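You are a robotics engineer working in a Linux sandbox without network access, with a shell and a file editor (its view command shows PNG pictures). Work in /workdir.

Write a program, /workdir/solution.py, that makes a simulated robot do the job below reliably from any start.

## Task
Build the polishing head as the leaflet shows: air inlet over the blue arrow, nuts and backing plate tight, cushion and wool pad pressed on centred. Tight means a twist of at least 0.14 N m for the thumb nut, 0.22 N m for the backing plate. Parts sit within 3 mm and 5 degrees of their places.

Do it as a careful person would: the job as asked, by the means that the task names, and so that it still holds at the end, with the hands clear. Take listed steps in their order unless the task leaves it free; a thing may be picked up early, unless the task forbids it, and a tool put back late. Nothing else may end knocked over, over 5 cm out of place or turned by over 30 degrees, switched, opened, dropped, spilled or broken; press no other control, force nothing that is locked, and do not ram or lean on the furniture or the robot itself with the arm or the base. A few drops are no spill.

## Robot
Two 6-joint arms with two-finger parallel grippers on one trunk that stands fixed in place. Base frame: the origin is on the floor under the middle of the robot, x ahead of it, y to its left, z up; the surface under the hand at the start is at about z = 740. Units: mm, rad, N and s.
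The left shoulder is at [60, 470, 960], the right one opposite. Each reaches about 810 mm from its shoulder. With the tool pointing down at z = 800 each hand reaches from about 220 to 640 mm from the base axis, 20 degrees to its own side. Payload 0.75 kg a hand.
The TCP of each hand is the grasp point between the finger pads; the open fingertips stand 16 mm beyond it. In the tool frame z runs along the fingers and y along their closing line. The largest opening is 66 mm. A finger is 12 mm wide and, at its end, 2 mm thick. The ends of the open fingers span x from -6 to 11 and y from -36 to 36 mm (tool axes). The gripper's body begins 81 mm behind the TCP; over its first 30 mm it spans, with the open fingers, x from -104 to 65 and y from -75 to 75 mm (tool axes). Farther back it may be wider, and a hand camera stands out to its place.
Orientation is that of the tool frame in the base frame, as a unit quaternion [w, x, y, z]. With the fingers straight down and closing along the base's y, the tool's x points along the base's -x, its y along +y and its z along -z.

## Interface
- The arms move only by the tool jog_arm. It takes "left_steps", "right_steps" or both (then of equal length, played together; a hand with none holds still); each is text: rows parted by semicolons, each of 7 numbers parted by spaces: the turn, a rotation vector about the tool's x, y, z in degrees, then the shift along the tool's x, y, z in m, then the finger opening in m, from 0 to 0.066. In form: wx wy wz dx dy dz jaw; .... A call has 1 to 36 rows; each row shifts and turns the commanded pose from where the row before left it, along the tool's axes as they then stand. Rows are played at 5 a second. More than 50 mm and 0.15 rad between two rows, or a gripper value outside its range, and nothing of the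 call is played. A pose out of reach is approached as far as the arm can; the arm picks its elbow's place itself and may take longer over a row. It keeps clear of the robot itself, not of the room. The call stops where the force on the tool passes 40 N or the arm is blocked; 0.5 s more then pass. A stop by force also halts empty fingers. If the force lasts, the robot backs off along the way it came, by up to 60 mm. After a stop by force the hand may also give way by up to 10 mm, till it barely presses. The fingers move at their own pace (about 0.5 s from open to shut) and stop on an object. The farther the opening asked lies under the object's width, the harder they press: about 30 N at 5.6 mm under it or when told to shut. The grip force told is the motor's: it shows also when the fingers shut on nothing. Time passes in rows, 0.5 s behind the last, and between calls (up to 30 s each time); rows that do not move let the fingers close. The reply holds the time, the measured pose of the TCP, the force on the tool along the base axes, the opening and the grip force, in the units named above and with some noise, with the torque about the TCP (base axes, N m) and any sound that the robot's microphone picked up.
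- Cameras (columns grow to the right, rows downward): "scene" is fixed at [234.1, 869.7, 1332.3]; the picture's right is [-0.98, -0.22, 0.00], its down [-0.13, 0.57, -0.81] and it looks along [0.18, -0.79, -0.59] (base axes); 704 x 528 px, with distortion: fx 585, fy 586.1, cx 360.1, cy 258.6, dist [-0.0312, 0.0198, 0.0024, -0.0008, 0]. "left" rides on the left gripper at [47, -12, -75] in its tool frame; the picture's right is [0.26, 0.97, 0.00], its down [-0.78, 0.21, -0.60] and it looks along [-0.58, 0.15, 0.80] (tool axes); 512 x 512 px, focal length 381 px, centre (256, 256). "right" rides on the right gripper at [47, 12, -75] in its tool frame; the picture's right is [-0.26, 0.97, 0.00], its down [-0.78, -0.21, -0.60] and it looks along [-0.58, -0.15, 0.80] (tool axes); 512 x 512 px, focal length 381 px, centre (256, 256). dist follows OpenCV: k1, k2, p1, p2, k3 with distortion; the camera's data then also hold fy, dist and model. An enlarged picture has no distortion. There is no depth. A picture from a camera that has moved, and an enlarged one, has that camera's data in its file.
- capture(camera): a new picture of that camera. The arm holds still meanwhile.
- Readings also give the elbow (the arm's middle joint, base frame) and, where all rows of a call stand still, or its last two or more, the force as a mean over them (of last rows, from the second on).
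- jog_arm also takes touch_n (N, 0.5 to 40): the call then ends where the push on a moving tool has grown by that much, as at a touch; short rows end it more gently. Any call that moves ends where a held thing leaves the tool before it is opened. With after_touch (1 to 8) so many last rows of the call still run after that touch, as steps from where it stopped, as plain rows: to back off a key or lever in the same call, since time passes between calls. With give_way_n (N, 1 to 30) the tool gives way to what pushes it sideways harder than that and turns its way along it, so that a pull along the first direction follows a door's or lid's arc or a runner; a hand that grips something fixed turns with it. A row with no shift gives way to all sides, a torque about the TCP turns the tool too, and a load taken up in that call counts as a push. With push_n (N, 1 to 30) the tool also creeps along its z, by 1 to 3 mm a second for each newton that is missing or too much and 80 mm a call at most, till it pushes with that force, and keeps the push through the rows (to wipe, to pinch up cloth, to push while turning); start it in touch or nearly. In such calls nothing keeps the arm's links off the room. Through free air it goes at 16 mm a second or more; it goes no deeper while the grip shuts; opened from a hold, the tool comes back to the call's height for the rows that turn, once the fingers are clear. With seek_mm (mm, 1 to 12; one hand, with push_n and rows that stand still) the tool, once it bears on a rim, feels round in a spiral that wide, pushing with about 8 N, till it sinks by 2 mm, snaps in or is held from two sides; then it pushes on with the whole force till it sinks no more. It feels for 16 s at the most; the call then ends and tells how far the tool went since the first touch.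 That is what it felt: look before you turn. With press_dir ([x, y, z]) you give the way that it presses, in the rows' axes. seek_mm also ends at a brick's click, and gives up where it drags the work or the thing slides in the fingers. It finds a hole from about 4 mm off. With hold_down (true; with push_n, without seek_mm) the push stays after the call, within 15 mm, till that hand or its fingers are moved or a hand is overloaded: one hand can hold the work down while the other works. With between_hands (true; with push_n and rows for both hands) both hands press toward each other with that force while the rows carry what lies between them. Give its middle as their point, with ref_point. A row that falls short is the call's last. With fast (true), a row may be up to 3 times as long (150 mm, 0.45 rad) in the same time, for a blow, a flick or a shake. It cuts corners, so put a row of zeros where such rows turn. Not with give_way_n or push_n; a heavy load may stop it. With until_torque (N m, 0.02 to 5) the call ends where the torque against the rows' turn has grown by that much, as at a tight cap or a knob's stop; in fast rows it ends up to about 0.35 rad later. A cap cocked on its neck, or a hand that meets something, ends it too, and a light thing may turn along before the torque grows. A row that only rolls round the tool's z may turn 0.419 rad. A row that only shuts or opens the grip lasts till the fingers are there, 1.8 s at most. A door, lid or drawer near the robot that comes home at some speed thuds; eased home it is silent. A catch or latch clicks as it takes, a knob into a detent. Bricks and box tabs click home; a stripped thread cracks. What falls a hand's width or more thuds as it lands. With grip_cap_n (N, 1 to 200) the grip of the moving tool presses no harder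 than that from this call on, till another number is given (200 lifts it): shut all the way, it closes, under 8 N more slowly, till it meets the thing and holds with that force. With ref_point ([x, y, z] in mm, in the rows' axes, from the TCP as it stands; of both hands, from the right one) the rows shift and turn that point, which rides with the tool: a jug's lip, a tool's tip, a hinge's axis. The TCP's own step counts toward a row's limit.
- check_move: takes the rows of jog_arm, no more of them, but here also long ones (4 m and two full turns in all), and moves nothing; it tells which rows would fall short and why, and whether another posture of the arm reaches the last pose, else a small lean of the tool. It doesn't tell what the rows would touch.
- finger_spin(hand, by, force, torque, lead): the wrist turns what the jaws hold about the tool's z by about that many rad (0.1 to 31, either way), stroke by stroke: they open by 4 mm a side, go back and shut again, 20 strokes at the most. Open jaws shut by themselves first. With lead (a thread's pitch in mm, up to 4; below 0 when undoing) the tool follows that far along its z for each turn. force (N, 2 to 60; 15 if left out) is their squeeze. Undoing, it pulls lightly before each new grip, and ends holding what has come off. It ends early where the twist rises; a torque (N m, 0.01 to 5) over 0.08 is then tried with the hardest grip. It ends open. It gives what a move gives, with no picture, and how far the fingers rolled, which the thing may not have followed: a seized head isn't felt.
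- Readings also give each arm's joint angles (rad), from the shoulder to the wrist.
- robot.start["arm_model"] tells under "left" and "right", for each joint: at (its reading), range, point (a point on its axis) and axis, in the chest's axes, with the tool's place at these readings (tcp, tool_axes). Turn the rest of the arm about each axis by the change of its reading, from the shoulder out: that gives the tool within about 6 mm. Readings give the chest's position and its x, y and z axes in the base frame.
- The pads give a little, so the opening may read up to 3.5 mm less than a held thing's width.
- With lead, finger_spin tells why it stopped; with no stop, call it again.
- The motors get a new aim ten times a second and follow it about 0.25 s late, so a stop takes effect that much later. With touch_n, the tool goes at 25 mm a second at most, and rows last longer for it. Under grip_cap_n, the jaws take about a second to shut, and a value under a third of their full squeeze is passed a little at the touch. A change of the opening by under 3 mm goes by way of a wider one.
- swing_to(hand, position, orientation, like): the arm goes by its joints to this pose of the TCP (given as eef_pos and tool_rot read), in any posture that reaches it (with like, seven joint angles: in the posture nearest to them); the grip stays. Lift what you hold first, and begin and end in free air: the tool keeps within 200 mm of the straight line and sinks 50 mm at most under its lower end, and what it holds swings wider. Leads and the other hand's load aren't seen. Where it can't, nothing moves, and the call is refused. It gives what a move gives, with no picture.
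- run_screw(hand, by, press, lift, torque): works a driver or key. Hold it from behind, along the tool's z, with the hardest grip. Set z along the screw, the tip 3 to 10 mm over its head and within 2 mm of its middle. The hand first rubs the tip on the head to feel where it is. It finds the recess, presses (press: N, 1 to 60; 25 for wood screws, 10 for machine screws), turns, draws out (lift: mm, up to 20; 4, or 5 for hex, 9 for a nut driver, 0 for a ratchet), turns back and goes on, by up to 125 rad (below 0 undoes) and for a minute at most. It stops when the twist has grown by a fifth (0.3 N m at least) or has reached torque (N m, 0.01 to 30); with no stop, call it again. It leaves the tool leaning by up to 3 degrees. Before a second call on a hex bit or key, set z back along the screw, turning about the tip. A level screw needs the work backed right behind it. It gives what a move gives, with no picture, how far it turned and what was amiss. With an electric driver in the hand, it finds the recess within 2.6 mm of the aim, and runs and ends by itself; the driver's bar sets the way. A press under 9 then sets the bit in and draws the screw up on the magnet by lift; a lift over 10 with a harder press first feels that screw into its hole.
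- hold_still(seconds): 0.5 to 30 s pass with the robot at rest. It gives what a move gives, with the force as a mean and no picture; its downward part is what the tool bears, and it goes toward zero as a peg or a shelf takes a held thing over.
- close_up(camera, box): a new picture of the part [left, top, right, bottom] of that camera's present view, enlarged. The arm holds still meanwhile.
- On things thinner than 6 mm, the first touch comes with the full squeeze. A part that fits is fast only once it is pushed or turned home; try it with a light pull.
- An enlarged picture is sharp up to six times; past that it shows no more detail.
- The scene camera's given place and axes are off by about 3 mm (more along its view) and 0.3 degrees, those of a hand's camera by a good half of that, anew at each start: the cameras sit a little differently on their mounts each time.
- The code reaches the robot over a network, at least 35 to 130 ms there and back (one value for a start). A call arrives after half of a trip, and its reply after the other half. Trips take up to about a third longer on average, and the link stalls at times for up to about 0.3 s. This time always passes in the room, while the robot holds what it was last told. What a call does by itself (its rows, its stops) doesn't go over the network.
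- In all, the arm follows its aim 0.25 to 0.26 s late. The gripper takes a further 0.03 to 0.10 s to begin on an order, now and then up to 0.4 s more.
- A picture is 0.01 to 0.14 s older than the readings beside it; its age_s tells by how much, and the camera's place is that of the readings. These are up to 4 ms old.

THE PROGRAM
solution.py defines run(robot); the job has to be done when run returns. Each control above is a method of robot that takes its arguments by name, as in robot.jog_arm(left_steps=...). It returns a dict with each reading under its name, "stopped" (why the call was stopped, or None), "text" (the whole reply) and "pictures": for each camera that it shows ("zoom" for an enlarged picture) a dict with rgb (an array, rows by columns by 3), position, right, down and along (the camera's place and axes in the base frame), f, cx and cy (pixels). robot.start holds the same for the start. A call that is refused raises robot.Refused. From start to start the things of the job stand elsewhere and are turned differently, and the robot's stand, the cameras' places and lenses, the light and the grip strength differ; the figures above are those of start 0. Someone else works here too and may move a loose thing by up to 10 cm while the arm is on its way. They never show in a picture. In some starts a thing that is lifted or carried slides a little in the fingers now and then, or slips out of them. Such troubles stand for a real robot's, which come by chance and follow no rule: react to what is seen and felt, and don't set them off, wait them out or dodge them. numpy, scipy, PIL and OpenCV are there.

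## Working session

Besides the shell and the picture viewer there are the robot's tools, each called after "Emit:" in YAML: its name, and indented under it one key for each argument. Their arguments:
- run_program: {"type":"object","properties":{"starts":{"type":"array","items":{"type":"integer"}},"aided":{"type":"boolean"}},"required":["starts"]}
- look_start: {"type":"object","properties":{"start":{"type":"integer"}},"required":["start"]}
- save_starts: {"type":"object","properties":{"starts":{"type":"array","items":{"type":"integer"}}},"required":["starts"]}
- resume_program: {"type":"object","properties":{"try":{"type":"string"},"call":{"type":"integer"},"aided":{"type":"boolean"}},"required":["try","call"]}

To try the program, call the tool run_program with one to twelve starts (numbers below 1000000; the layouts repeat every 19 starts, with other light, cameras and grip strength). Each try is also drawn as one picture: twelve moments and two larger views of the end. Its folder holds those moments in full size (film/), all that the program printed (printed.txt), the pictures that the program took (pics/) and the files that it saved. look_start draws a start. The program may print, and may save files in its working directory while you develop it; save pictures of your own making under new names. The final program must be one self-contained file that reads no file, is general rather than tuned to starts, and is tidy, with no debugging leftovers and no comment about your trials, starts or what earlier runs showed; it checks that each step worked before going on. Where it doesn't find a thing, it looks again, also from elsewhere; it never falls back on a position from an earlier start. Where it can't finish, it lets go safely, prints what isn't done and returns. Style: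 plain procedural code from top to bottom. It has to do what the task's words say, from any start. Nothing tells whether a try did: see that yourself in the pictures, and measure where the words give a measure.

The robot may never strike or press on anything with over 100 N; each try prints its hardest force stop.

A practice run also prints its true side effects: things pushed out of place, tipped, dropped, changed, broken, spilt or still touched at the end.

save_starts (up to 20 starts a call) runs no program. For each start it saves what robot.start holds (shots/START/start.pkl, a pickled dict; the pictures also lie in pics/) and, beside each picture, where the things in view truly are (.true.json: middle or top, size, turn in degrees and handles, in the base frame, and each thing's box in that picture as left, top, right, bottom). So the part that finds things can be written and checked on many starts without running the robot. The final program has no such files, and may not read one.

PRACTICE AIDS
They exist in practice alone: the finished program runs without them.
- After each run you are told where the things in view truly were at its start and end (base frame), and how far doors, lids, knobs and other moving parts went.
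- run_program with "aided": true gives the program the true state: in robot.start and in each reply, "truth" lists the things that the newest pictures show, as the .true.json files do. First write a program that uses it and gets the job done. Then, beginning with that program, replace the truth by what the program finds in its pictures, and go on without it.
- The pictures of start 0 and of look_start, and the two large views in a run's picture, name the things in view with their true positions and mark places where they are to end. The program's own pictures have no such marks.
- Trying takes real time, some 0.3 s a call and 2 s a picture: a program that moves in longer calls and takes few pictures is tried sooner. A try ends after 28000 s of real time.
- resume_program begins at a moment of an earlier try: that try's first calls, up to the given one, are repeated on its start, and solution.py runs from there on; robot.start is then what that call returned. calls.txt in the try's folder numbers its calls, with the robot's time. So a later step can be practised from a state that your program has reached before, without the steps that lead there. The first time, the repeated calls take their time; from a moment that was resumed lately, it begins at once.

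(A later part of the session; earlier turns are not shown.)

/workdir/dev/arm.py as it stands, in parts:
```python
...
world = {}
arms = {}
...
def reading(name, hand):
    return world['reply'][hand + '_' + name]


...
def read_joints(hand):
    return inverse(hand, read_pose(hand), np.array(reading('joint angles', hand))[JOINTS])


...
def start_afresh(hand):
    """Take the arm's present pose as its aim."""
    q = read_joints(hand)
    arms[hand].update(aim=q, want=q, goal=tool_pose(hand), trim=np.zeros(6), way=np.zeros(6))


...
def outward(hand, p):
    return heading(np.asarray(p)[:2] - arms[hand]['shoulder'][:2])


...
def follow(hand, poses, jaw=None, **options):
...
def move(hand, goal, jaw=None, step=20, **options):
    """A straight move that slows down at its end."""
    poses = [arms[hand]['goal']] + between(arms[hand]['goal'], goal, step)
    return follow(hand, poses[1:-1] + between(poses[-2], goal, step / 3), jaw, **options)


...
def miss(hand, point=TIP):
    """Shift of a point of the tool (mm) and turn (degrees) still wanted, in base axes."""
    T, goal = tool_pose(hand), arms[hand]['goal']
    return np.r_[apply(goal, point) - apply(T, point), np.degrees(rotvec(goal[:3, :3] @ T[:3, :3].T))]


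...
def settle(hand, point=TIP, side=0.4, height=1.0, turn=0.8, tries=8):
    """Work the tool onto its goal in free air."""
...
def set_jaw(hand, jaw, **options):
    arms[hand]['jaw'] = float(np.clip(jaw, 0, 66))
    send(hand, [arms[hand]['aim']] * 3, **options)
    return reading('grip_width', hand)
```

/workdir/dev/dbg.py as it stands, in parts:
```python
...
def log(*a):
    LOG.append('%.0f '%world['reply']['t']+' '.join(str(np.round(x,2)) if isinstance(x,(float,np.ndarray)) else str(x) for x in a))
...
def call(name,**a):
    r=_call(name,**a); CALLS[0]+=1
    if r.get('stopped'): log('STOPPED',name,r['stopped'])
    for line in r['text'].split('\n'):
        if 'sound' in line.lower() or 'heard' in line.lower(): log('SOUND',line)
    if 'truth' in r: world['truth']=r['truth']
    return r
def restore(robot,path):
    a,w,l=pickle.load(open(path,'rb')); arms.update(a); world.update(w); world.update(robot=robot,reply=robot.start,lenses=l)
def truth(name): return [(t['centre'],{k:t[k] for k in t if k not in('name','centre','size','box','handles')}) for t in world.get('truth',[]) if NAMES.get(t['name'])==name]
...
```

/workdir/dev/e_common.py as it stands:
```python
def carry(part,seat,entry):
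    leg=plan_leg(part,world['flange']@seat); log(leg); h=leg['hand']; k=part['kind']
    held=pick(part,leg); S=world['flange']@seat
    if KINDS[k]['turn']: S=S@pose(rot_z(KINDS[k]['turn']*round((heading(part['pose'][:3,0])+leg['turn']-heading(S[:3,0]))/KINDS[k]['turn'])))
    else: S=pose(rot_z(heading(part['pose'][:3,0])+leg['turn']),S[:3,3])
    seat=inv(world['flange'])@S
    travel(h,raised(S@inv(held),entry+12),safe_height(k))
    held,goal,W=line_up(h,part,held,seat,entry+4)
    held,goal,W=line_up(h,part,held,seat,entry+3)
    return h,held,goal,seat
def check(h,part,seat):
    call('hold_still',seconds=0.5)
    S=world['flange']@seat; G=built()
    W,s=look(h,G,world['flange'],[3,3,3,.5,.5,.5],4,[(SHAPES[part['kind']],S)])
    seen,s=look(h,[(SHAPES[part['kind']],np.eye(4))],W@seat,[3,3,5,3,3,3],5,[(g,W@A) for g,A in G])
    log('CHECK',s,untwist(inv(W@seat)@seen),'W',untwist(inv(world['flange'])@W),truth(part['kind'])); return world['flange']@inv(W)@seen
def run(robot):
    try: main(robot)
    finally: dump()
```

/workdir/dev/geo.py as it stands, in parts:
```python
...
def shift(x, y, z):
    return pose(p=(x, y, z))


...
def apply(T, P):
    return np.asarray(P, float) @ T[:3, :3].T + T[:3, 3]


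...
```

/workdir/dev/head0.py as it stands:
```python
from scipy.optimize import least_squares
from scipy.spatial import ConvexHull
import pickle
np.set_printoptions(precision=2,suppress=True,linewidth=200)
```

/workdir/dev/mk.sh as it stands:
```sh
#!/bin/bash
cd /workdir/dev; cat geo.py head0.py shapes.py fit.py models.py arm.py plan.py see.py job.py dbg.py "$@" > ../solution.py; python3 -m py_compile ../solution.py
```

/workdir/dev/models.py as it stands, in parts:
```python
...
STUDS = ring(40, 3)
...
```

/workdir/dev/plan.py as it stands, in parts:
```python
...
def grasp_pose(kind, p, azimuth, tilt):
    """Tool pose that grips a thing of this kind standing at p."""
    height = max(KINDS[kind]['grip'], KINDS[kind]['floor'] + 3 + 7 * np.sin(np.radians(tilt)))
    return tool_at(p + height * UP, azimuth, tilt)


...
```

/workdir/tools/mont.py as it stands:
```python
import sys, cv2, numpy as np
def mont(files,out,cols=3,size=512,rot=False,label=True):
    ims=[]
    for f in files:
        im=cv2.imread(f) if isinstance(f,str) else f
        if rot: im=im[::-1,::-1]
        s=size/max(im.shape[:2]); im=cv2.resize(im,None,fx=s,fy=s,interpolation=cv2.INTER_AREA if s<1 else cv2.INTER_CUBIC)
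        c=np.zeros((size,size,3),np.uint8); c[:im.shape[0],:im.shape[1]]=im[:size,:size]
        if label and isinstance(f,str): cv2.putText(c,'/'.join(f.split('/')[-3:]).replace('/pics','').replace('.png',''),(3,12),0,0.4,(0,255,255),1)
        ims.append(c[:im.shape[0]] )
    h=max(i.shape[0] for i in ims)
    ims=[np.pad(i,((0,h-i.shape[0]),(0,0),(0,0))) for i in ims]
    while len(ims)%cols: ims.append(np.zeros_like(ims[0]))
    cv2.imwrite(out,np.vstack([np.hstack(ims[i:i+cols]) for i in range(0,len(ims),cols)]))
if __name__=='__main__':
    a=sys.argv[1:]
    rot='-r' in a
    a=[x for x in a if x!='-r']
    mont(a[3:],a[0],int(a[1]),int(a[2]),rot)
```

```bash
cd /workdir/runs/010_start4; cat log.txt | cut -c1-520; python3 ../../tools/mont.py /tmp/m1.png 6 256 fit*.jpg
```

```text
158 {'hand': 'left', 'tilt': np.int64(0), 'azimuth': np.int64(340), 'turn': np.int64(350), 'spot': None, 'cost': np.float64(3.9127231022385813)}
  fit 1 0.88 n100 [ 0.81  0.23 -0.08 -0.04 -0.03  0.  ]
165 hover [ 1.52  0.83 -0.93 -0.16 -0.18  0.04]
168    low 751.67 [ 0.65 -0.53 -0.31 -0.14 -0.06  0.3 ] [0.1, 0.3, 0.9]
168    low 745.42 [-0.73  0.54 -0.9   0.26  0.21  0.17] [1.3, -0.7, 1.7]
168 grasp [-0.73  0.54 -0.9   0.26  0.21  0.17]
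170 width 18.5 33.0 [-0.83  0.36 -0.4   0.27  0.21 -0.16]
  fit 2 0.85 n69 [ 0.45 -0.2  -0.42 -0.25 -0.31  0.  ]
172 lifted 18.5 [ 0.45 -0.2  -0.42 -0.25 -0.31  0.  ]
  fit 3 0.88 n70 [-0.04 -0.02  0.06 -0.08  0.11 -0.  ]
  fit 4 0.61 n396 [-0.04 -0.03  0.35  0.3   0.29  0.05]
177 lineup [-0.83  0.45 25.51 -0.3  -0.34  0.03]
187 settled False [-1.64  0.3  -0.73  0.08  0.12 -0.29]
  fit 5 0.88 n70 [-0.02  0.    0.03 -0.    0.01 -0.  ]
  fit 6 0.58 n387 [ 0.38  0.01 -0.19  0.3   0.22  0.04]
188 lineup [ 1.79 -0.26 18.43 -0.1  -0.27  0.25]
196 settled True [-0.34 -0.19 -0.14  0.08  0.03  0.18]
196    low 829.34 [-2.1  -0.67 -1.28 -0.01  0.53 -0.28] [-0.2, -0.6, 1.9]
197    low 827.91 [-0.65  0.38 -1.61  0.18  0.36  0.05] [1.2, -0.2, 1.5]
198    low 826.48 [ 0.14  0.7  -0.75  0.19  0.36  0.06] [1.1, -0.7, 2.5]
199    low 825.06 [ 0.23  0.51 -0.48  0.29  0.33  0.42] [0.7, -0.7, 1.7]
199    low 823.63 [ 0.56 -0.2   0.89  0.1   0.03 -0.39] [-0.1, -1.1, 1.5]
200    low 822.2 [ 0.34 -0.55 -0.44  0.09  0.03  0.2 ] [-0.6, 1.0, 0.9]
201    low 820.77 [ 0.78 -0.64  0.22 -0.04 -0.05 -0.41] [-1.6, 1.1, 1.0]
  fit 7 0.62 n365 [ 0.31 -0.03  0.21 -0.06 -0.15 -0.  ]
  fit 8 0.90 n72 [-0.27  0.02 -4.05  0.05 -0.04  0.  ]
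202 CHECK 0.9 [-0.27  0.02 -4.05  0.05 -0.04  0.  ] W [ 0.31 -0.03  0.21 -0.06 -0.15 -0.  ] [([470.0, 205.0, 828.0], {'yaw': 179.0, 'tilt': 0, 'foot_top_z': [821.0, 835.0]}), ([567.0, 81.0, 747.0], {'yaw': -134.0, 'tilt': 0, 'foot_top_z': [740.0, 754.0]}), ([431.0, -15.0, 747.0], {'yaw': -107.0, 'tilt': 0, 'foot_top_z': [740.0, 754.0]})]
202 CHECKPOINT on calls 45
t: 252.5
left_eef_pos: [470.5, 209.3, 845.5]
left_tool_rot: [-0.027, 0.234, 0.972, 0.002]
left_force: [-4.2, 3.4, -0.7]
left_mean force: [-4.19, 2.9, -0.31]
left_torque: [-0.11, -0.08, 0.03]
left_grip_width: 65.4
left_gripper_force: 0.1
left_joint angles: [0.56, 0.625, 0.0, 1.372, 0.014, 1.199, 0.082]
left_elbow: [245.3, 350.8, 1167.9]
right_eef_pos: [232.6, -692.7, 1012.6]
right_tool_rot: [0.003, 0.421, 0.907, 0.011]
right_force: [0.1, 0.9, -0.1]
right_mean force: [0.03, 0.07, 0.0]
right_torque: [-0.01, 0.0, -0.04]
right_grip_width: 66.2
right_gripper_force: 0.1
right_joint angles: [-0.927, -0.236, 0.0, 1.984, 0.023, 1.398, -0.063]
right_elbow: [51.8, -458.3, 1266.8]
chest position: [0.0, -0.0, 960.2]
chest axes: [[1.0, 0.0, 0.0], [0.0, 1.0, 0.0], [0.0, 0.0, 1.0]]
fingers rolled: 6.283
strokes: 5
  fit 9 0.61 n546 [ 0.02  0.13  0.11 -0.08  0.28 -0.04]
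  fit 10 0.91 n100 [-0.29  0.23 -4.98 -0.07 -0.29  0.  ]
254 CHECK 0.91 [-0.29  0.23 -4.98 -0.07 -0.29  0.  ] W [ 0.02  0.13  0.11 -0.08  0.28 -0.04] [([470.0, 205.0, 827.0], {'yaw': -173.0, 'tilt': 0, 'foot_top_z': [820.0, 834.0]}), ([567.0, 81.0, 747.0], {'yaw': -134.0, 'tilt': 0, 'foot_top_z': [740.0, 754.0]}), ([431.0, -15.0, 747.0], {'yaw': -107.0, 'tilt': 0, 'foot_top_z': [740.0, 754.0]})]
t: 283.2
left_eef_pos: [471.7, 208.8, 844.6]
left_tool_rot: [-0.026, 0.227, 0.974, 0.001]
left_force: [-1.2, 1.3, -0.1]
left_mean force: [-1.16, 0.37, -0.17]
left_torque: [-0.07, -0.08, 0.03]
left_grip_width: 29.8
left_gripper_force: 0.1
left_joint angles: [0.559, 0.627, 0.0, 1.37, 0.016, 1.196, 0.094]
left_elbow: [249.6, 350.6, 1167.8]
right_eef_pos: [232.6, -692.7, 1012.6]
right_tool_rot: [0.003, 0.421, 0.907, 0.011]
right_force: [-0.4, -1.0, 0.2]
right_mean force: [0.19, 0.01, 0.1]
right_torque: [0.03, 0.0, 0.01]
right_grip_width: 66.2
right_gripper_force: 0.0
right_joint angles: [-0.927, -0.236, 0.0, 1.984, 0.023, 1.398, -0.063]
right_elbow: [51.8, -458.3, 1266.8]
chest position: [0.0, -0.0, 960.2]
chest axes: [[1.0, 0.0, 0.0], [0.0, 1.0, 0.0], [0.0, 0.0, 1.0]]
fingers rolled: 6.283
strokes: 4
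  fit 11 0.58 n401 [ 0.12  0.12 -0.07 -0.1   0.49 -0.06]
  fit 12 0.89 n100 [-0.46  0.09 -5.81 -0.05 -0.27  0.  ]
284 CHECK 0.89 [-0.46  0.09 -5.81 -0.05 -0.27  0.  ] W [ 0.12  0.12 -0.07 -0.1   0.49 -0.06] [([470.0, 205.0, 826.0], {'yaw': -170.0, 'tilt': 0, 'foot_top_z': [819.0, 833.0]}), ([567.0, 81.0, 747.0], {'yaw': -134.0, 'tilt': 0, 'foot_top_z': [740.0, 754.0]}), ([431.0, -15.0, 747.0], {'yaw': -107.0, 'tilt': 0, 'foot_top_z': [740.0, 754.0]})]
t: 312.0
left_eef_pos: [471.3, 208.9, 844.1]
left_tool_rot: [-0.025, 0.221, 0.975, 0.0]
left_force: [-1.3, 0.6, -0.3]
left_mean force: [-0.62, 0.5, -0.02]
left_torque: [-0.08, -0.07, 0.01]
left_grip_width: 29.6
left_gripper_force: 0.1
left_joint angles: [0.559, 0.625, 0.0, 1.374, 0.017, 1.19, 0.106]
left_elbow: [249.6, 350.6, 1167.8]
right_eef_pos: [232.6, -692.7, 1012.6]
right_tool_rot: [0.003, 0.421, 0.907, 0.011]
right_force: [0.5, 0.1, -0.6]
right_mean force: [-0.07, -0.07, 0.42]
right_torque: [-0.04, 0.01, 0.0]
right_grip_width: 66.2
right_gripper_force: 0.1
right_joint angles: [-0.927, -0.236, 0.0, 1.984, 0.023, 1.398, -0.063]
right_elbow: [51.8, -458.3, 1266.8]
chest position: [0.0, -0.0, 960.2]
chest axes: [[1.0, 0.0, 0.0], [0.0, 1.0, 0.0], [0.0, 0.0, 1.0]]
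fingers rolled: 6.283
strokes: 4
  fit 13 0.59 n397 [ 0.15 -0.16 -0.13 -0.18  0.48 -0.12]
  fit 14 0.89 n100 [-0.43  0.15 -6.72 -0.09 -0.41  0.  ]
313 CHECK 0.89 [-0.43  0.15 -6.72 -0.09 -0.41  0.  ] W [ 0.15 -0.16 -0.13 -0.18  0.48 -0.12] [([471.0, 205.0, 825.0], {'yaw': -169.0, 'tilt': 0, 'foot_top_z': [818.0, 832.0]}), ([567.0, 81.0, 747.0], {'yaw': -134.0, 'tilt': 0, 'foot_top_z': [740.0, 754.0]}), ([431.0, -15.0, 747.0], {'yaw': -107.0, 'tilt': 0, 'foot_top_z': [740.0, 754.0]})]
t: 347.2
left_eef_pos: [471.1, 208.9, 842.5]
left_tool_rot: [-0.024, 0.21, 0.977, 0.001]
left_force: [-1.4, 1.2, -0.5]
left_mean force: [-1.31, 0.86, -0.01]
left_torque: [-0.07, -0.08, 0.02]
left_grip_width: 49.9
left_gripper_force: 0.1
left_joint angles: [0.559, 0.627, 0.0, 1.379, 0.017, 1.183, 0.127]
left_elbow: [249.6, 350.6, 1167.8]
right_eef_pos: [232.6, -692.7, 1012.6]
right_tool_rot: [0.003, 0.421, 0.907, 0.011]
right_force: [0.3, -0.2, 0.4]
right_mean force: [0.13, -0.06, 0.07]
right_torque: [-0.02, 0.05, 0.01]
right_grip_width: 66.2
right_gripper_force: 0.0
right_joint angles: [-0.927, -0.236, 0.0, 1.984, 0.023, 1.398, -0.063]
right_elbow: [51.8, -458.3, 1266.8]
chest position: [0.0, -0.0, 960.2]
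chest axes: [[1.0, 0.0, 0.0], [0.0, 1.0, 0.0], [0.0, 0.0, 1.0]]
fingers rolled: 6.283
strokes: 4
  fit 15 0.60 n483 [ 0.16 -0.04  0.14 -0.02  0.33 -0.03]
  fit 16 0.90 n100 [-0.3   0.22 -7.81 -0.08 -0.36  0.  ]
348 CHECK 0.9 [-0.3   0.22 -7.81 -0.08 -0.36  0.  ] W [ 0.16 -0.04  0.14 -0.02  0.33 -0.03] [([471.0, 205.0, 824.0], {'yaw': -168.0, 'tilt': 0, 'foot_top_z': [817.0, 831.0]}), ([567.0, 81.0, 747.0], {'yaw': -134.0, 'tilt': 0, 'foot_top_z': [740.0, 754.0]}), ([431.0, -15.0, 747.0], {'yaw': -107.0, 'tilt': 0, 'foot_top_z': [740.0, 754.0]})]
```

View /tmp/m1.png

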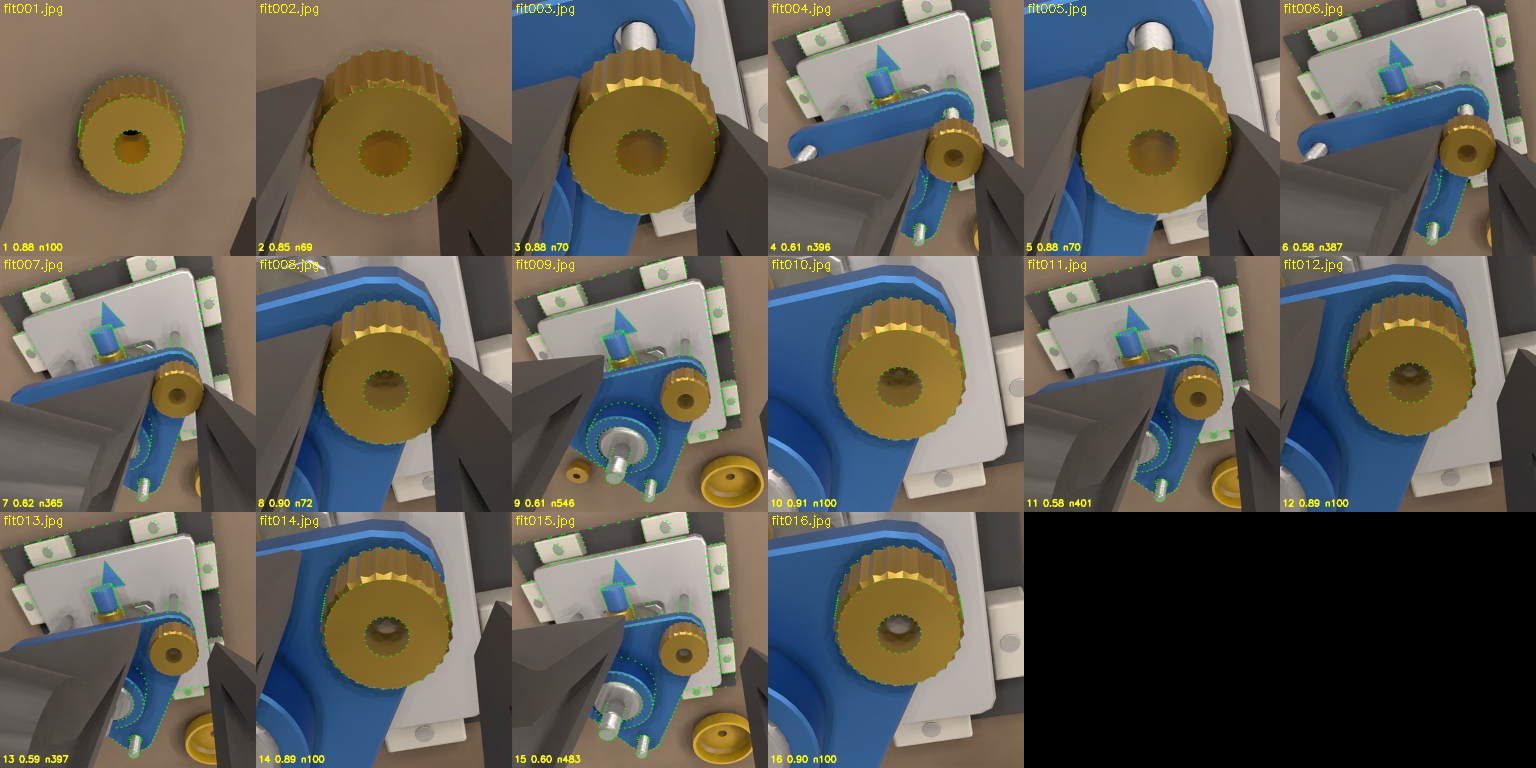

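```bash
cd /workdir/dev; tail -2 ../runs/010_start4/calls.txt; cat > e8.py <<'E'
def main(robot):
    restore(robot,'/workdir/runs/010_start4/ck_on.pkl'); h='left'; start_afresh(h); SAVE[0]=False
    part=[p for p in world['parts'] if p['kind']=='nut'][0]; seat=shift(*STUDS[1],74.7)
    arms[h]['jaw']=30
    P=check(h,part,seat@shift(0,0,2)); p=P[:3,3]; a0=outward(h,p)
    def at(a): return grasp_pose('nut',p,a0+a,0)
    def turn(a,b,step):
        n=int(abs(b-a)/step+.99); return [at(x) for x in np.linspace(a,b,n+1)[1:]]
    move(h,at(0),jaw=27); total=0
    for k in range(5):
        follow(h,turn(0 if k==0 else -100,100,7),27); settle(h,side=.7,height=1,turn=2); w=set_jaw(h,0); log('grip',w,reading('gripper_force',h),miss(h))
        a=100
        while a>-100:
            lag=arms[h]['aim']-read_joints(h); 
            d=5 if abs(lag[5])>0.012 else 20
            follow(h,turn(a,a-d,7)); a-=d
            lag=arms[h]['aim']-read_joints(h); T=truth('nut')[0]
            log(k,a,'lag',lag*1e3,'tq',reading('torque',h),'F',reading('force',h),T[1]['yaw'],T[1]['foot_top_z'][0],reading('grip_width',h))
            if abs(lag[5])>0.012: total+=1
            if total>22: return
        set_jaw(h,27); p[2]-=200/360
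E
./mk.sh e_common.py e8.py
```

```text
204 348.4 s close_up
205 348.9 s close_up
```

Emit:
resume_program:
  try: "010_start4"
  call: 205
  aided: true

```text
start 4: the program ran to its end; ended at 468 s after 81 calls; force stops 0; side effects: none; picture: runs/011_start4/film.png
truly, at the start (base frame, mm): air motor middle [346.0, 194.0, 788.0], turned 13.0 degrees; clamp flange middle [421.0, 434.0, 749.0], turned -58.0 degrees; splash guard middle [611.0, 218.0, 748.0], turned -133.0 degrees; thumb nut middle [381.0, 115.0, 747.0], turned -173.0 degrees; thumb nut middle [567.0, 81.0, 747.0], turned -134.0 degrees; thumb nut middle [431.0, -15.0, 747.0], turned -107.0 degrees; backing plate middle [545.0, 339.0, 755.0], turned -9.0 degrees; foam cushion middle [573.0, 3.0, 746.0], turned 57.0 degrees; small wool pad middle [472.0, -115.0, 749.0], turned 2.0 degrees; mounting flange middle [490.0, 170.0, 786.0], turned -90.0 degrees
truly, at the end (base frame, mm): air motor middle [480.0, 171.0, 799.0], turned -90.0 degrees; clamp flange middle [499.0, 171.0, 820.0], turned -90.0 degrees; splash guard middle [611.0, 218.0, 748.0], turned -133.0 degrees; thumb nut middle [469.0, 205.0, 821.0], turned -82.0 degrees; thumb nut middle [567.0, 81.0, 747.0], turned -134.0 degrees; thumb nut middle [431.0, -15.0, 747.0], turned -107.0 degrees; backing plate middle [545.0, 339.0, 755.0], turned -9.0 degrees; foam cushion middle [573.0, 3.0, 746.0], turned 57.0 degrees; small wool pad middle [472.0, -115.0, 749.0], turned 2.0 degrees; mounting flange middle [489.0, 171.0, 786.0], turned -90.0 degrees; leaflet middle [774.0, 162.0, 873.0], turned -91.0 degrees; test amplifier middle [555.0, -885.0, 790.0], turned -90.0 degrees
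```

```bash
cd /workdir/runs/011_start4; cat log.txt | cut -c1-200
```

```text
  fit 1 0.59 n482 [ 0.25  0.15  0.16 -0.08  0.29  0.02]
  fit 2 0.87 n100 [-0.2   0.23  0.12 -0.08 -0.28 -0.  ]
350 CHECK 0.87 [-0.2   0.23  0.12 -0.08 -0.28 -0.  ] W [ 0.25  0.15  0.16 -0.08  0.29  0.02] [([471.0, 205.0, 824.0], {'yaw': -168.0, 'tilt': 0, 'foot_top_z': [817.0, 831.0]}), ([567.0, 81.0, 747.0], 
358 grip 18.9 32.7 [-0.12 -0.14  0.27  0.09  0.19 -0.17]
359 0 80 lag [ -2.31  -1.19  -7.81  -2.31   1.14 -10.83] tq [-0.03, -0.02, 0.07] F [-3.9, 2.5, 0.1] 174.0 817.0 18.9
360 0 60 lag [-2.05 -1.44 -8.26 -2.78  3.7  -5.35] tq [-0.05, -0.01, 0.06] F [-3.8, 2.1, -0.1] 154.0 817.0 18.9
361 0 40 lag [-1.88 -1.53 -8.26 -2.46  3.09 -5.58] tq [-0.11, -0.1, 0.08] F [-5.4, 3.0, -0.3] 134.0 817.0 18.9
362 0 20 lag [  3.07   0.31 -11.65  -2.05   7.43  -3.84] tq [-0.17, -0.16, 0.04] F [-4.8, 2.8, 0.4] 114.0 817.0 18.9
364 0 0 lag [ 4.61 -1.71 -9.12 -5.98  5.36  1.22] tq [0.05, -0.14, 0.05] F [-1.7, 1.1, 0.7] 93.0 817.0 18.9
365 0 -20 lag [ 2.69 -2.56  7.56 -0.33 -1.86 -6.39] tq [0.01, 0.2, 0.03] F [1.8, -1.5, 6.0] 74.0 817.0 18.9
366 0 -40 lag [  3.58 -19.49   5.41  -3.22   0.52   3.27] tq [0.18, 0.12, 0.03] F [6.7, -4.4, 0.0] 53.0 817.0 18.9
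367 0 -60 lag [  3.94 -21.01   7.68  -4.18  -1.94  -1.59] tq [0.04, 0.28, 0.06] F [6.5, -4.1, -0.2] 34.0 817.0 18.9
369 0 -80 lag [  3.16 -20.52   7.81  -3.21  -2.76  -1.46] tq [-0.2, -0.13, 0.03] F [3.3, -1.7, -0.5] 14.0 816.0 18.9
370 0 -100 lag [  1.64 -21.25   9.06   0.7   -4.63 -10.3 ] tq [-0.23, -0.17, 0.07] F [2.5, -2.1, 0.6] -6.0 816.0 18.9
381 grip 18.1 33.3 [ 0.12  0.33 -0.47 -0.    0.13  0.24]
382 1 80 lag [ 2.88 -1.58 -4.6  -1.61  0.6  -6.13] tq [0.04, 0.1, 0.08] F [-2.6, 1.9, -0.8] -26.0 816.0 18.1
383 1 60 lag [ 4.14 -2.08 -4.71 -5.66  0.32  1.94] tq [-0.1, -0.09, 0.03] F [-3.8, 1.3, -0.6] -46.0 816.0 18.1
384 1 40 lag [ 1.86 -2.49 -4.09  0.55 -0.09 -9.43] tq [-0.15, -0.14, 0.05] F [-5.3, 2.2, 0.3] -66.0 817.0 18.1
386 1 20 lag [ 3.74 -1.34 -5.92 -2.96  1.12 -4.37] tq [-0.08, -0.1, 0.07] F [-2.7, 2.6, -0.5] -85.0 816.0 18.1
387 1 0 lag [ 4.12 -1.39 -5.84 -3.94  0.81 -3.67] tq [-0.19, -0.23, 0.09] F [-5.4, 2.7, 0.6] -105.0 816.0 18.1
388 1 -20 lag [ 5.61 -3.2  10.33 -4.8  -5.95 -3.36] tq [0.14, 0.25, 0.06] F [2.3, -0.1, 5.9] -125.0 816.0 18.1
389 1 -40 lag [  5.21 -23.06  12.79  -3.06  -7.68  -5.94] tq [0.02, 0.28, 0.07] F [5.4, -1.9, 0.7] -145.0 816.0 18.1
390 1 -60 lag [  5.48 -23.61  14.02  -3.14 -10.    -4.06] tq [0.0, 0.16, 0.05] F [4.6, -3.4, 0.4] -165.0 816.0 18.1
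392 1 -80 lag [  4.24 -24.58  16.11  -1.43 -11.12  -3.04] tq [0.17, 0.13, 0.01] F [5.0, -2.9, 0.3] 175.0 816.0 18.0
393 1 -100 lag [  4.51 -20.79   9.61  -1.6   -2.74  -5.5 ] tq [0.12, 0.31, 0.03] F [5.9, -3.5, -0.2] 155.0 816.0 18.1
405 grip 18.9 33.3 [ 0.26  0.06 -0.04  0.21  0.    0.4 ]
406 2 80 lag [-0.8  -7.49  2.29 -8.28 -1.43 -2.21] tq [0.04, -0.1, 0.02] F [-3.6, 1.7, -1.0] 136.0 816.0 18.9
407 2 60 lag [  0.45  -5.18  -1.71 -10.39   3.09   0.6 ] tq [-0.05, -0.15, 0.05] F [-4.5, 1.3, -0.9] 116.0 816.0 18.9
408 2 40 lag [ -0.16  -5.45  -1.42 -10.24   1.63   1.69] tq [0.0, -0.23, 0.07] F [-3.5, 0.8, -1.9] 96.0 816.0 18.9
410 2 20 lag [ 3.67 -6.96  0.9  -7.   -0.64 -0.92] tq [-0.03, -0.11, 0.02] F [-3.1, 2.7, -1.7] 76.0 816.0 18.9
411 2 0 lag [ 2.83 -7.63  2.48 -5.62 -2.51 -4.34] tq [0.01, 0.2, 0.03] F [0.3, -0.1, -0.7] 56.0 816.0 18.9
412 2 -20 lag [ 3.66 -8.17 17.84 -5.83 -7.48 -4.84] tq [0.11, 0.26, 0.04] F [3.8, -2.5, 5.5] 36.0 815.0 18.9
413 2 -40 lag [  3.36 -25.13  15.77  -6.29  -5.37  -1.78] tq [0.03, -0.09, 0.02] F [5.1, -4.2, 0.7] 16.0 815.0 18.9
414 2 -60 lag [  2.49 -26.38  17.2   -4.71  -6.75  -4.54] tq [0.1, 0.32, 0.03] F [7.0, -4.4, -0.5] -4.0 815.0 18.9
416 2 -80 lag [  2.66 -24.76  14.58  -4.33  -3.68  -3.19] tq [0.12, 0.3, 0.0] F [7.0, -4.4, -1.0] -24.0 815.0 18.9
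417 2 -100 lag [  1.89 -24.03  13.95  -1.66  -3.14  -3.66] tq [0.15, 0.29, 0.05] F [7.1, -4.6, 0.4] -44.0 815.0 18.9
428 grip 18.2 32.7 [-0.05 -0.37  0.11  0.05  0.04  0.4 ]
429 3 80 lag [-1.3  -8.13  3.89 -9.49  0.91  2.36] tq [0.0, -0.13, 0.06] F [-3.1, -0.1, -1.2] -63.0 815.0 18.2
431 3 60 lag [ -1.59 -10.37   7.35  -9.31  -3.03  -6.46] tq [-0.16, -0.23, 0.11] F [-2.1, 1.3, -2.1] -83.0 815.0 18.2
432 3 40 lag [-1.69 -9.29  4.9  -9.22  0.22 -6.83] tq [-0.05, -0.09, 0.08] F [-4.2, 1.5, 0.3] -103.0 815.0 18.2
433 3 20 lag [  2.46 -10.44   7.3   -7.93  -1.21  -2.31] tq [-0.11, -0.09, 0.03] F [-4.6, 2.3, -0.1] -123.0 815.0 18.2
434 3 0 lag [  1.16 -11.67   8.81  -4.84  -2.87  -6.98] tq [0.06, 0.16, 0.04] F [0.1, -0.1, 0.0] -143.0 815.0 18.2
435 3 -20 lag [  2.03 -12.38  24.82  -7.68  -9.69  -3.8 ] tq [-0.15, -0.1, 0.05] F [1.2, -0.8, 3.8] -163.0 815.0 18.2
436 3 -40 lag [  0.68 -28.86  22.59  -6.09  -7.78  -7.14] tq [0.05, 0.27, 0.03] F [7.7, -4.1, 1.6] 177.0 815.0 18.2
438 3 -60 lag [  0.2  -29.95  24.46  -4.49  -9.43  -6.69] tq [-0.06, 0.21, 0.02] F [5.1, -2.9, 0.1] 158.0 815.0 18.2
439 3 -80 lag [  0.94 -31.13  25.75  -6.53 -12.4   -4.93] tq [0.01, 0.28, 0.05] F [6.4, -4.1, -0.2] 138.0 815.0 18.2
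440 3 -100 lag [ -0.49 -29.42  23.68  -3.02 -11.39  -6.24] tq [-0.15, -0.2, 0.03] F [2.0, -2.1, -0.3] 118.0 815.0 18.2
454 grip 18.8 32.9 [ 0.28  0.21 -0.33 -0.24  0.09 -0.49]
455 4 80 lag [  2.08 -10.56   8.21  -5.37  -4.83  -4.14] tq [0.08, 0.17, 0.08] F [-0.6, 1.1, -0.7] 98.0 815.0 18.8
456 4 60 lag [ 2.04 -9.24  5.62 -6.18 -1.4  -3.16] tq [0.1, 0.09, 0.07] F [-1.1, 1.0, -0.7] 78.0 815.0 18.8
458 4 40 lag [ 1.93 -8.82  4.65 -6.17 -1.33 -3.49] tq [0.05, 0.19, 0.05] F [-1.5, 0.6, -0.7] 58.0 815.0 18.8
459 4 20 lag [  2.   -11.78   9.23  -6.14  -4.39  -7.92] tq [0.08, 0.15, 0.03] F [-2.1, 0.3, 0.3] 38.0 815.0 18.8
460 4 0 lag [  2.73 -12.71  10.87  -7.59  -7.02  -6.81] tq [0.08, 0.16, 0.05] F [-2.1, 1.9, 0.0] 18.0 815.0 18.8
461 4 -20 lag [  4.87 -14.5   27.39  -7.94 -13.89  -4.22] tq [0.0, 0.13, 0.1] F [2.0, -1.5, 3.8] -2.0 814.0 18.8
462 4 -40 lag [  3.88 -33.35  29.12  -5.67 -15.63   0.83] tq [0.14, 0.13, 0.05] F [6.5, -3.5, 0.7] -22.0 814.0 18.8
464 4 -60 lag [  4.46 -34.85  31.72  -7.65 -18.42  -1.55] tq [0.14, -0.02, 0.0] F [5.3, -3.8, 0.4] -42.0 814.0 18.8
465 4 -80 lag [  4.26 -32.72  27.8   -6.41 -14.63   0.46] tq [0.26, 0.24, 0.03] F [7.4, -4.2, -0.2] -62.0 814.0 18.8
466 4 -100 lag [  3.81 -30.93  24.17  -5.24  -8.81   5.45] tq [0.24, 0.04, 0.05] F [5.4, -3.2, 0.5] -82.0 814.0 18.8
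```

```bash
cd /workdir/dev; tail -1 ../runs/011_start4/calls.txt; cat >> dbg.py <<'E'
def extra(r): return {k:v for k,v in r.items() if not k.startswith(('left_','right_','chest','text','pictures','truth'))}
E
cat > e9.py <<'E'
def main(robot):
    restore(robot,'/workdir/runs/010_start4/ck_on.pkl'); h='left'; start_afresh(h); SAVE[0]=False
    part=[p for p in world['parts'] if p['kind']=='nut'][0]; seat=shift(*STUDS[1],74.7)
    set_jaw(h,27); p=apply(world['flange']@seat,[0,0,0]); a0=outward(h,p)
    def at(a): return grasp_pose('nut',p,a0+a,0)
    def turn(a,b,step):
        n=int(abs(b-a)/step+.99); return [at(x) for x in np.linspace(a,b,n+1)[1:]]
    P=check(h,part,seat); p=P[:3,3]
    for k in range(6): 
        r=call('hold_still',seconds=0.5); log(reading('tool_rot',h),reading('joint angles',h),reading('eef_pos',h),reading('torque',h))
    follow(h,turn(-100,60,7),27); settle(h,side=.7,height=1,turn=2); w=set_jaw(h,0); total=0
    for k in range(3):
        a=60
        while a>-100:
            follow(h,turn(a,a-10,7)); a-=10
            lag=arms[h]['aim']-read_joints(h); T=truth('nut')[0]
            log(k,a,'lag %.0f'%(lag[5]*1e3),'tq',reading('torque',h)[2],T[1],truth('clamp'),extra(world['reply']))
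            if abs(lag[5])>0.03: total+=1
            if total>8: return
        set_jaw(h,27); follow(h,turn(-100,60,7),27); settle(h,side=.7,height=1,turn=2); w=set_jaw(h,0)
E
./mk.sh e_common.py e9.py
```

```text
286 467.7 s jog_arm
```

Emit:
resume_program:
  try: "011_start4"
  call: 286
  aided: true

```text
start 4: the program ran to its end; ended at 578 s after 92 calls; force stops 0; side effects: ph nut0 is still touched; picture: runs/012_start4/film.png
truly, at the start (base frame, mm): air motor middle [346.0, 194.0, 788.0], turned 13.0 degrees; clamp flange middle [421.0, 434.0, 749.0], turned -58.0 degrees; splash guard middle [611.0, 218.0, 748.0], turned -133.0 degrees; thumb nut middle [381.0, 115.0, 747.0], turned -173.0 degrees; thumb nut middle [567.0, 81.0, 747.0], turned -134.0 degrees; thumb nut middle [431.0, -15.0, 747.0], turned -107.0 degrees; backing plate middle [545.0, 339.0, 755.0], turned -9.0 degrees; foam cushion middle [573.0, 3.0, 746.0], turned 57.0 degrees; small wool pad middle [472.0, -115.0, 749.0], turned 2.0 degrees; mounting flange middle [490.0, 170.0, 786.0], turned -90.0 degrees
truly, at the end (base frame, mm): air motor middle [481.0, 170.0, 800.0], turned -90.0 degrees; clamp flange middle [500.0, 171.0, 822.0], turned -90.0 degrees; splash guard middle [611.0, 218.0, 748.0], turned -133.0 degrees; thumb nut middle [470.0, 205.0, 820.0], turned -70.0 degrees; thumb nut middle [567.0, 81.0, 747.0], turned -134.0 degrees; thumb nut middle [431.0, -15.0, 747.0], turned -107.0 degrees; backing plate middle [545.0, 339.0, 755.0], turned -9.0 degrees; foam cushion middle [573.0, 3.0, 746.0], turned 57.0 degrees; small wool pad middle [472.0, -115.0, 749.0], turned 2.0 degrees; mounting flange middle [490.0, 170.0,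 786.0], turned -90.0 degrees; leaflet middle [774.0, 162.0, 873.0], turned -91.0 degrees; test amplifier middle [555.0, -885.0, 790.0], turned -90.0 degrees
```

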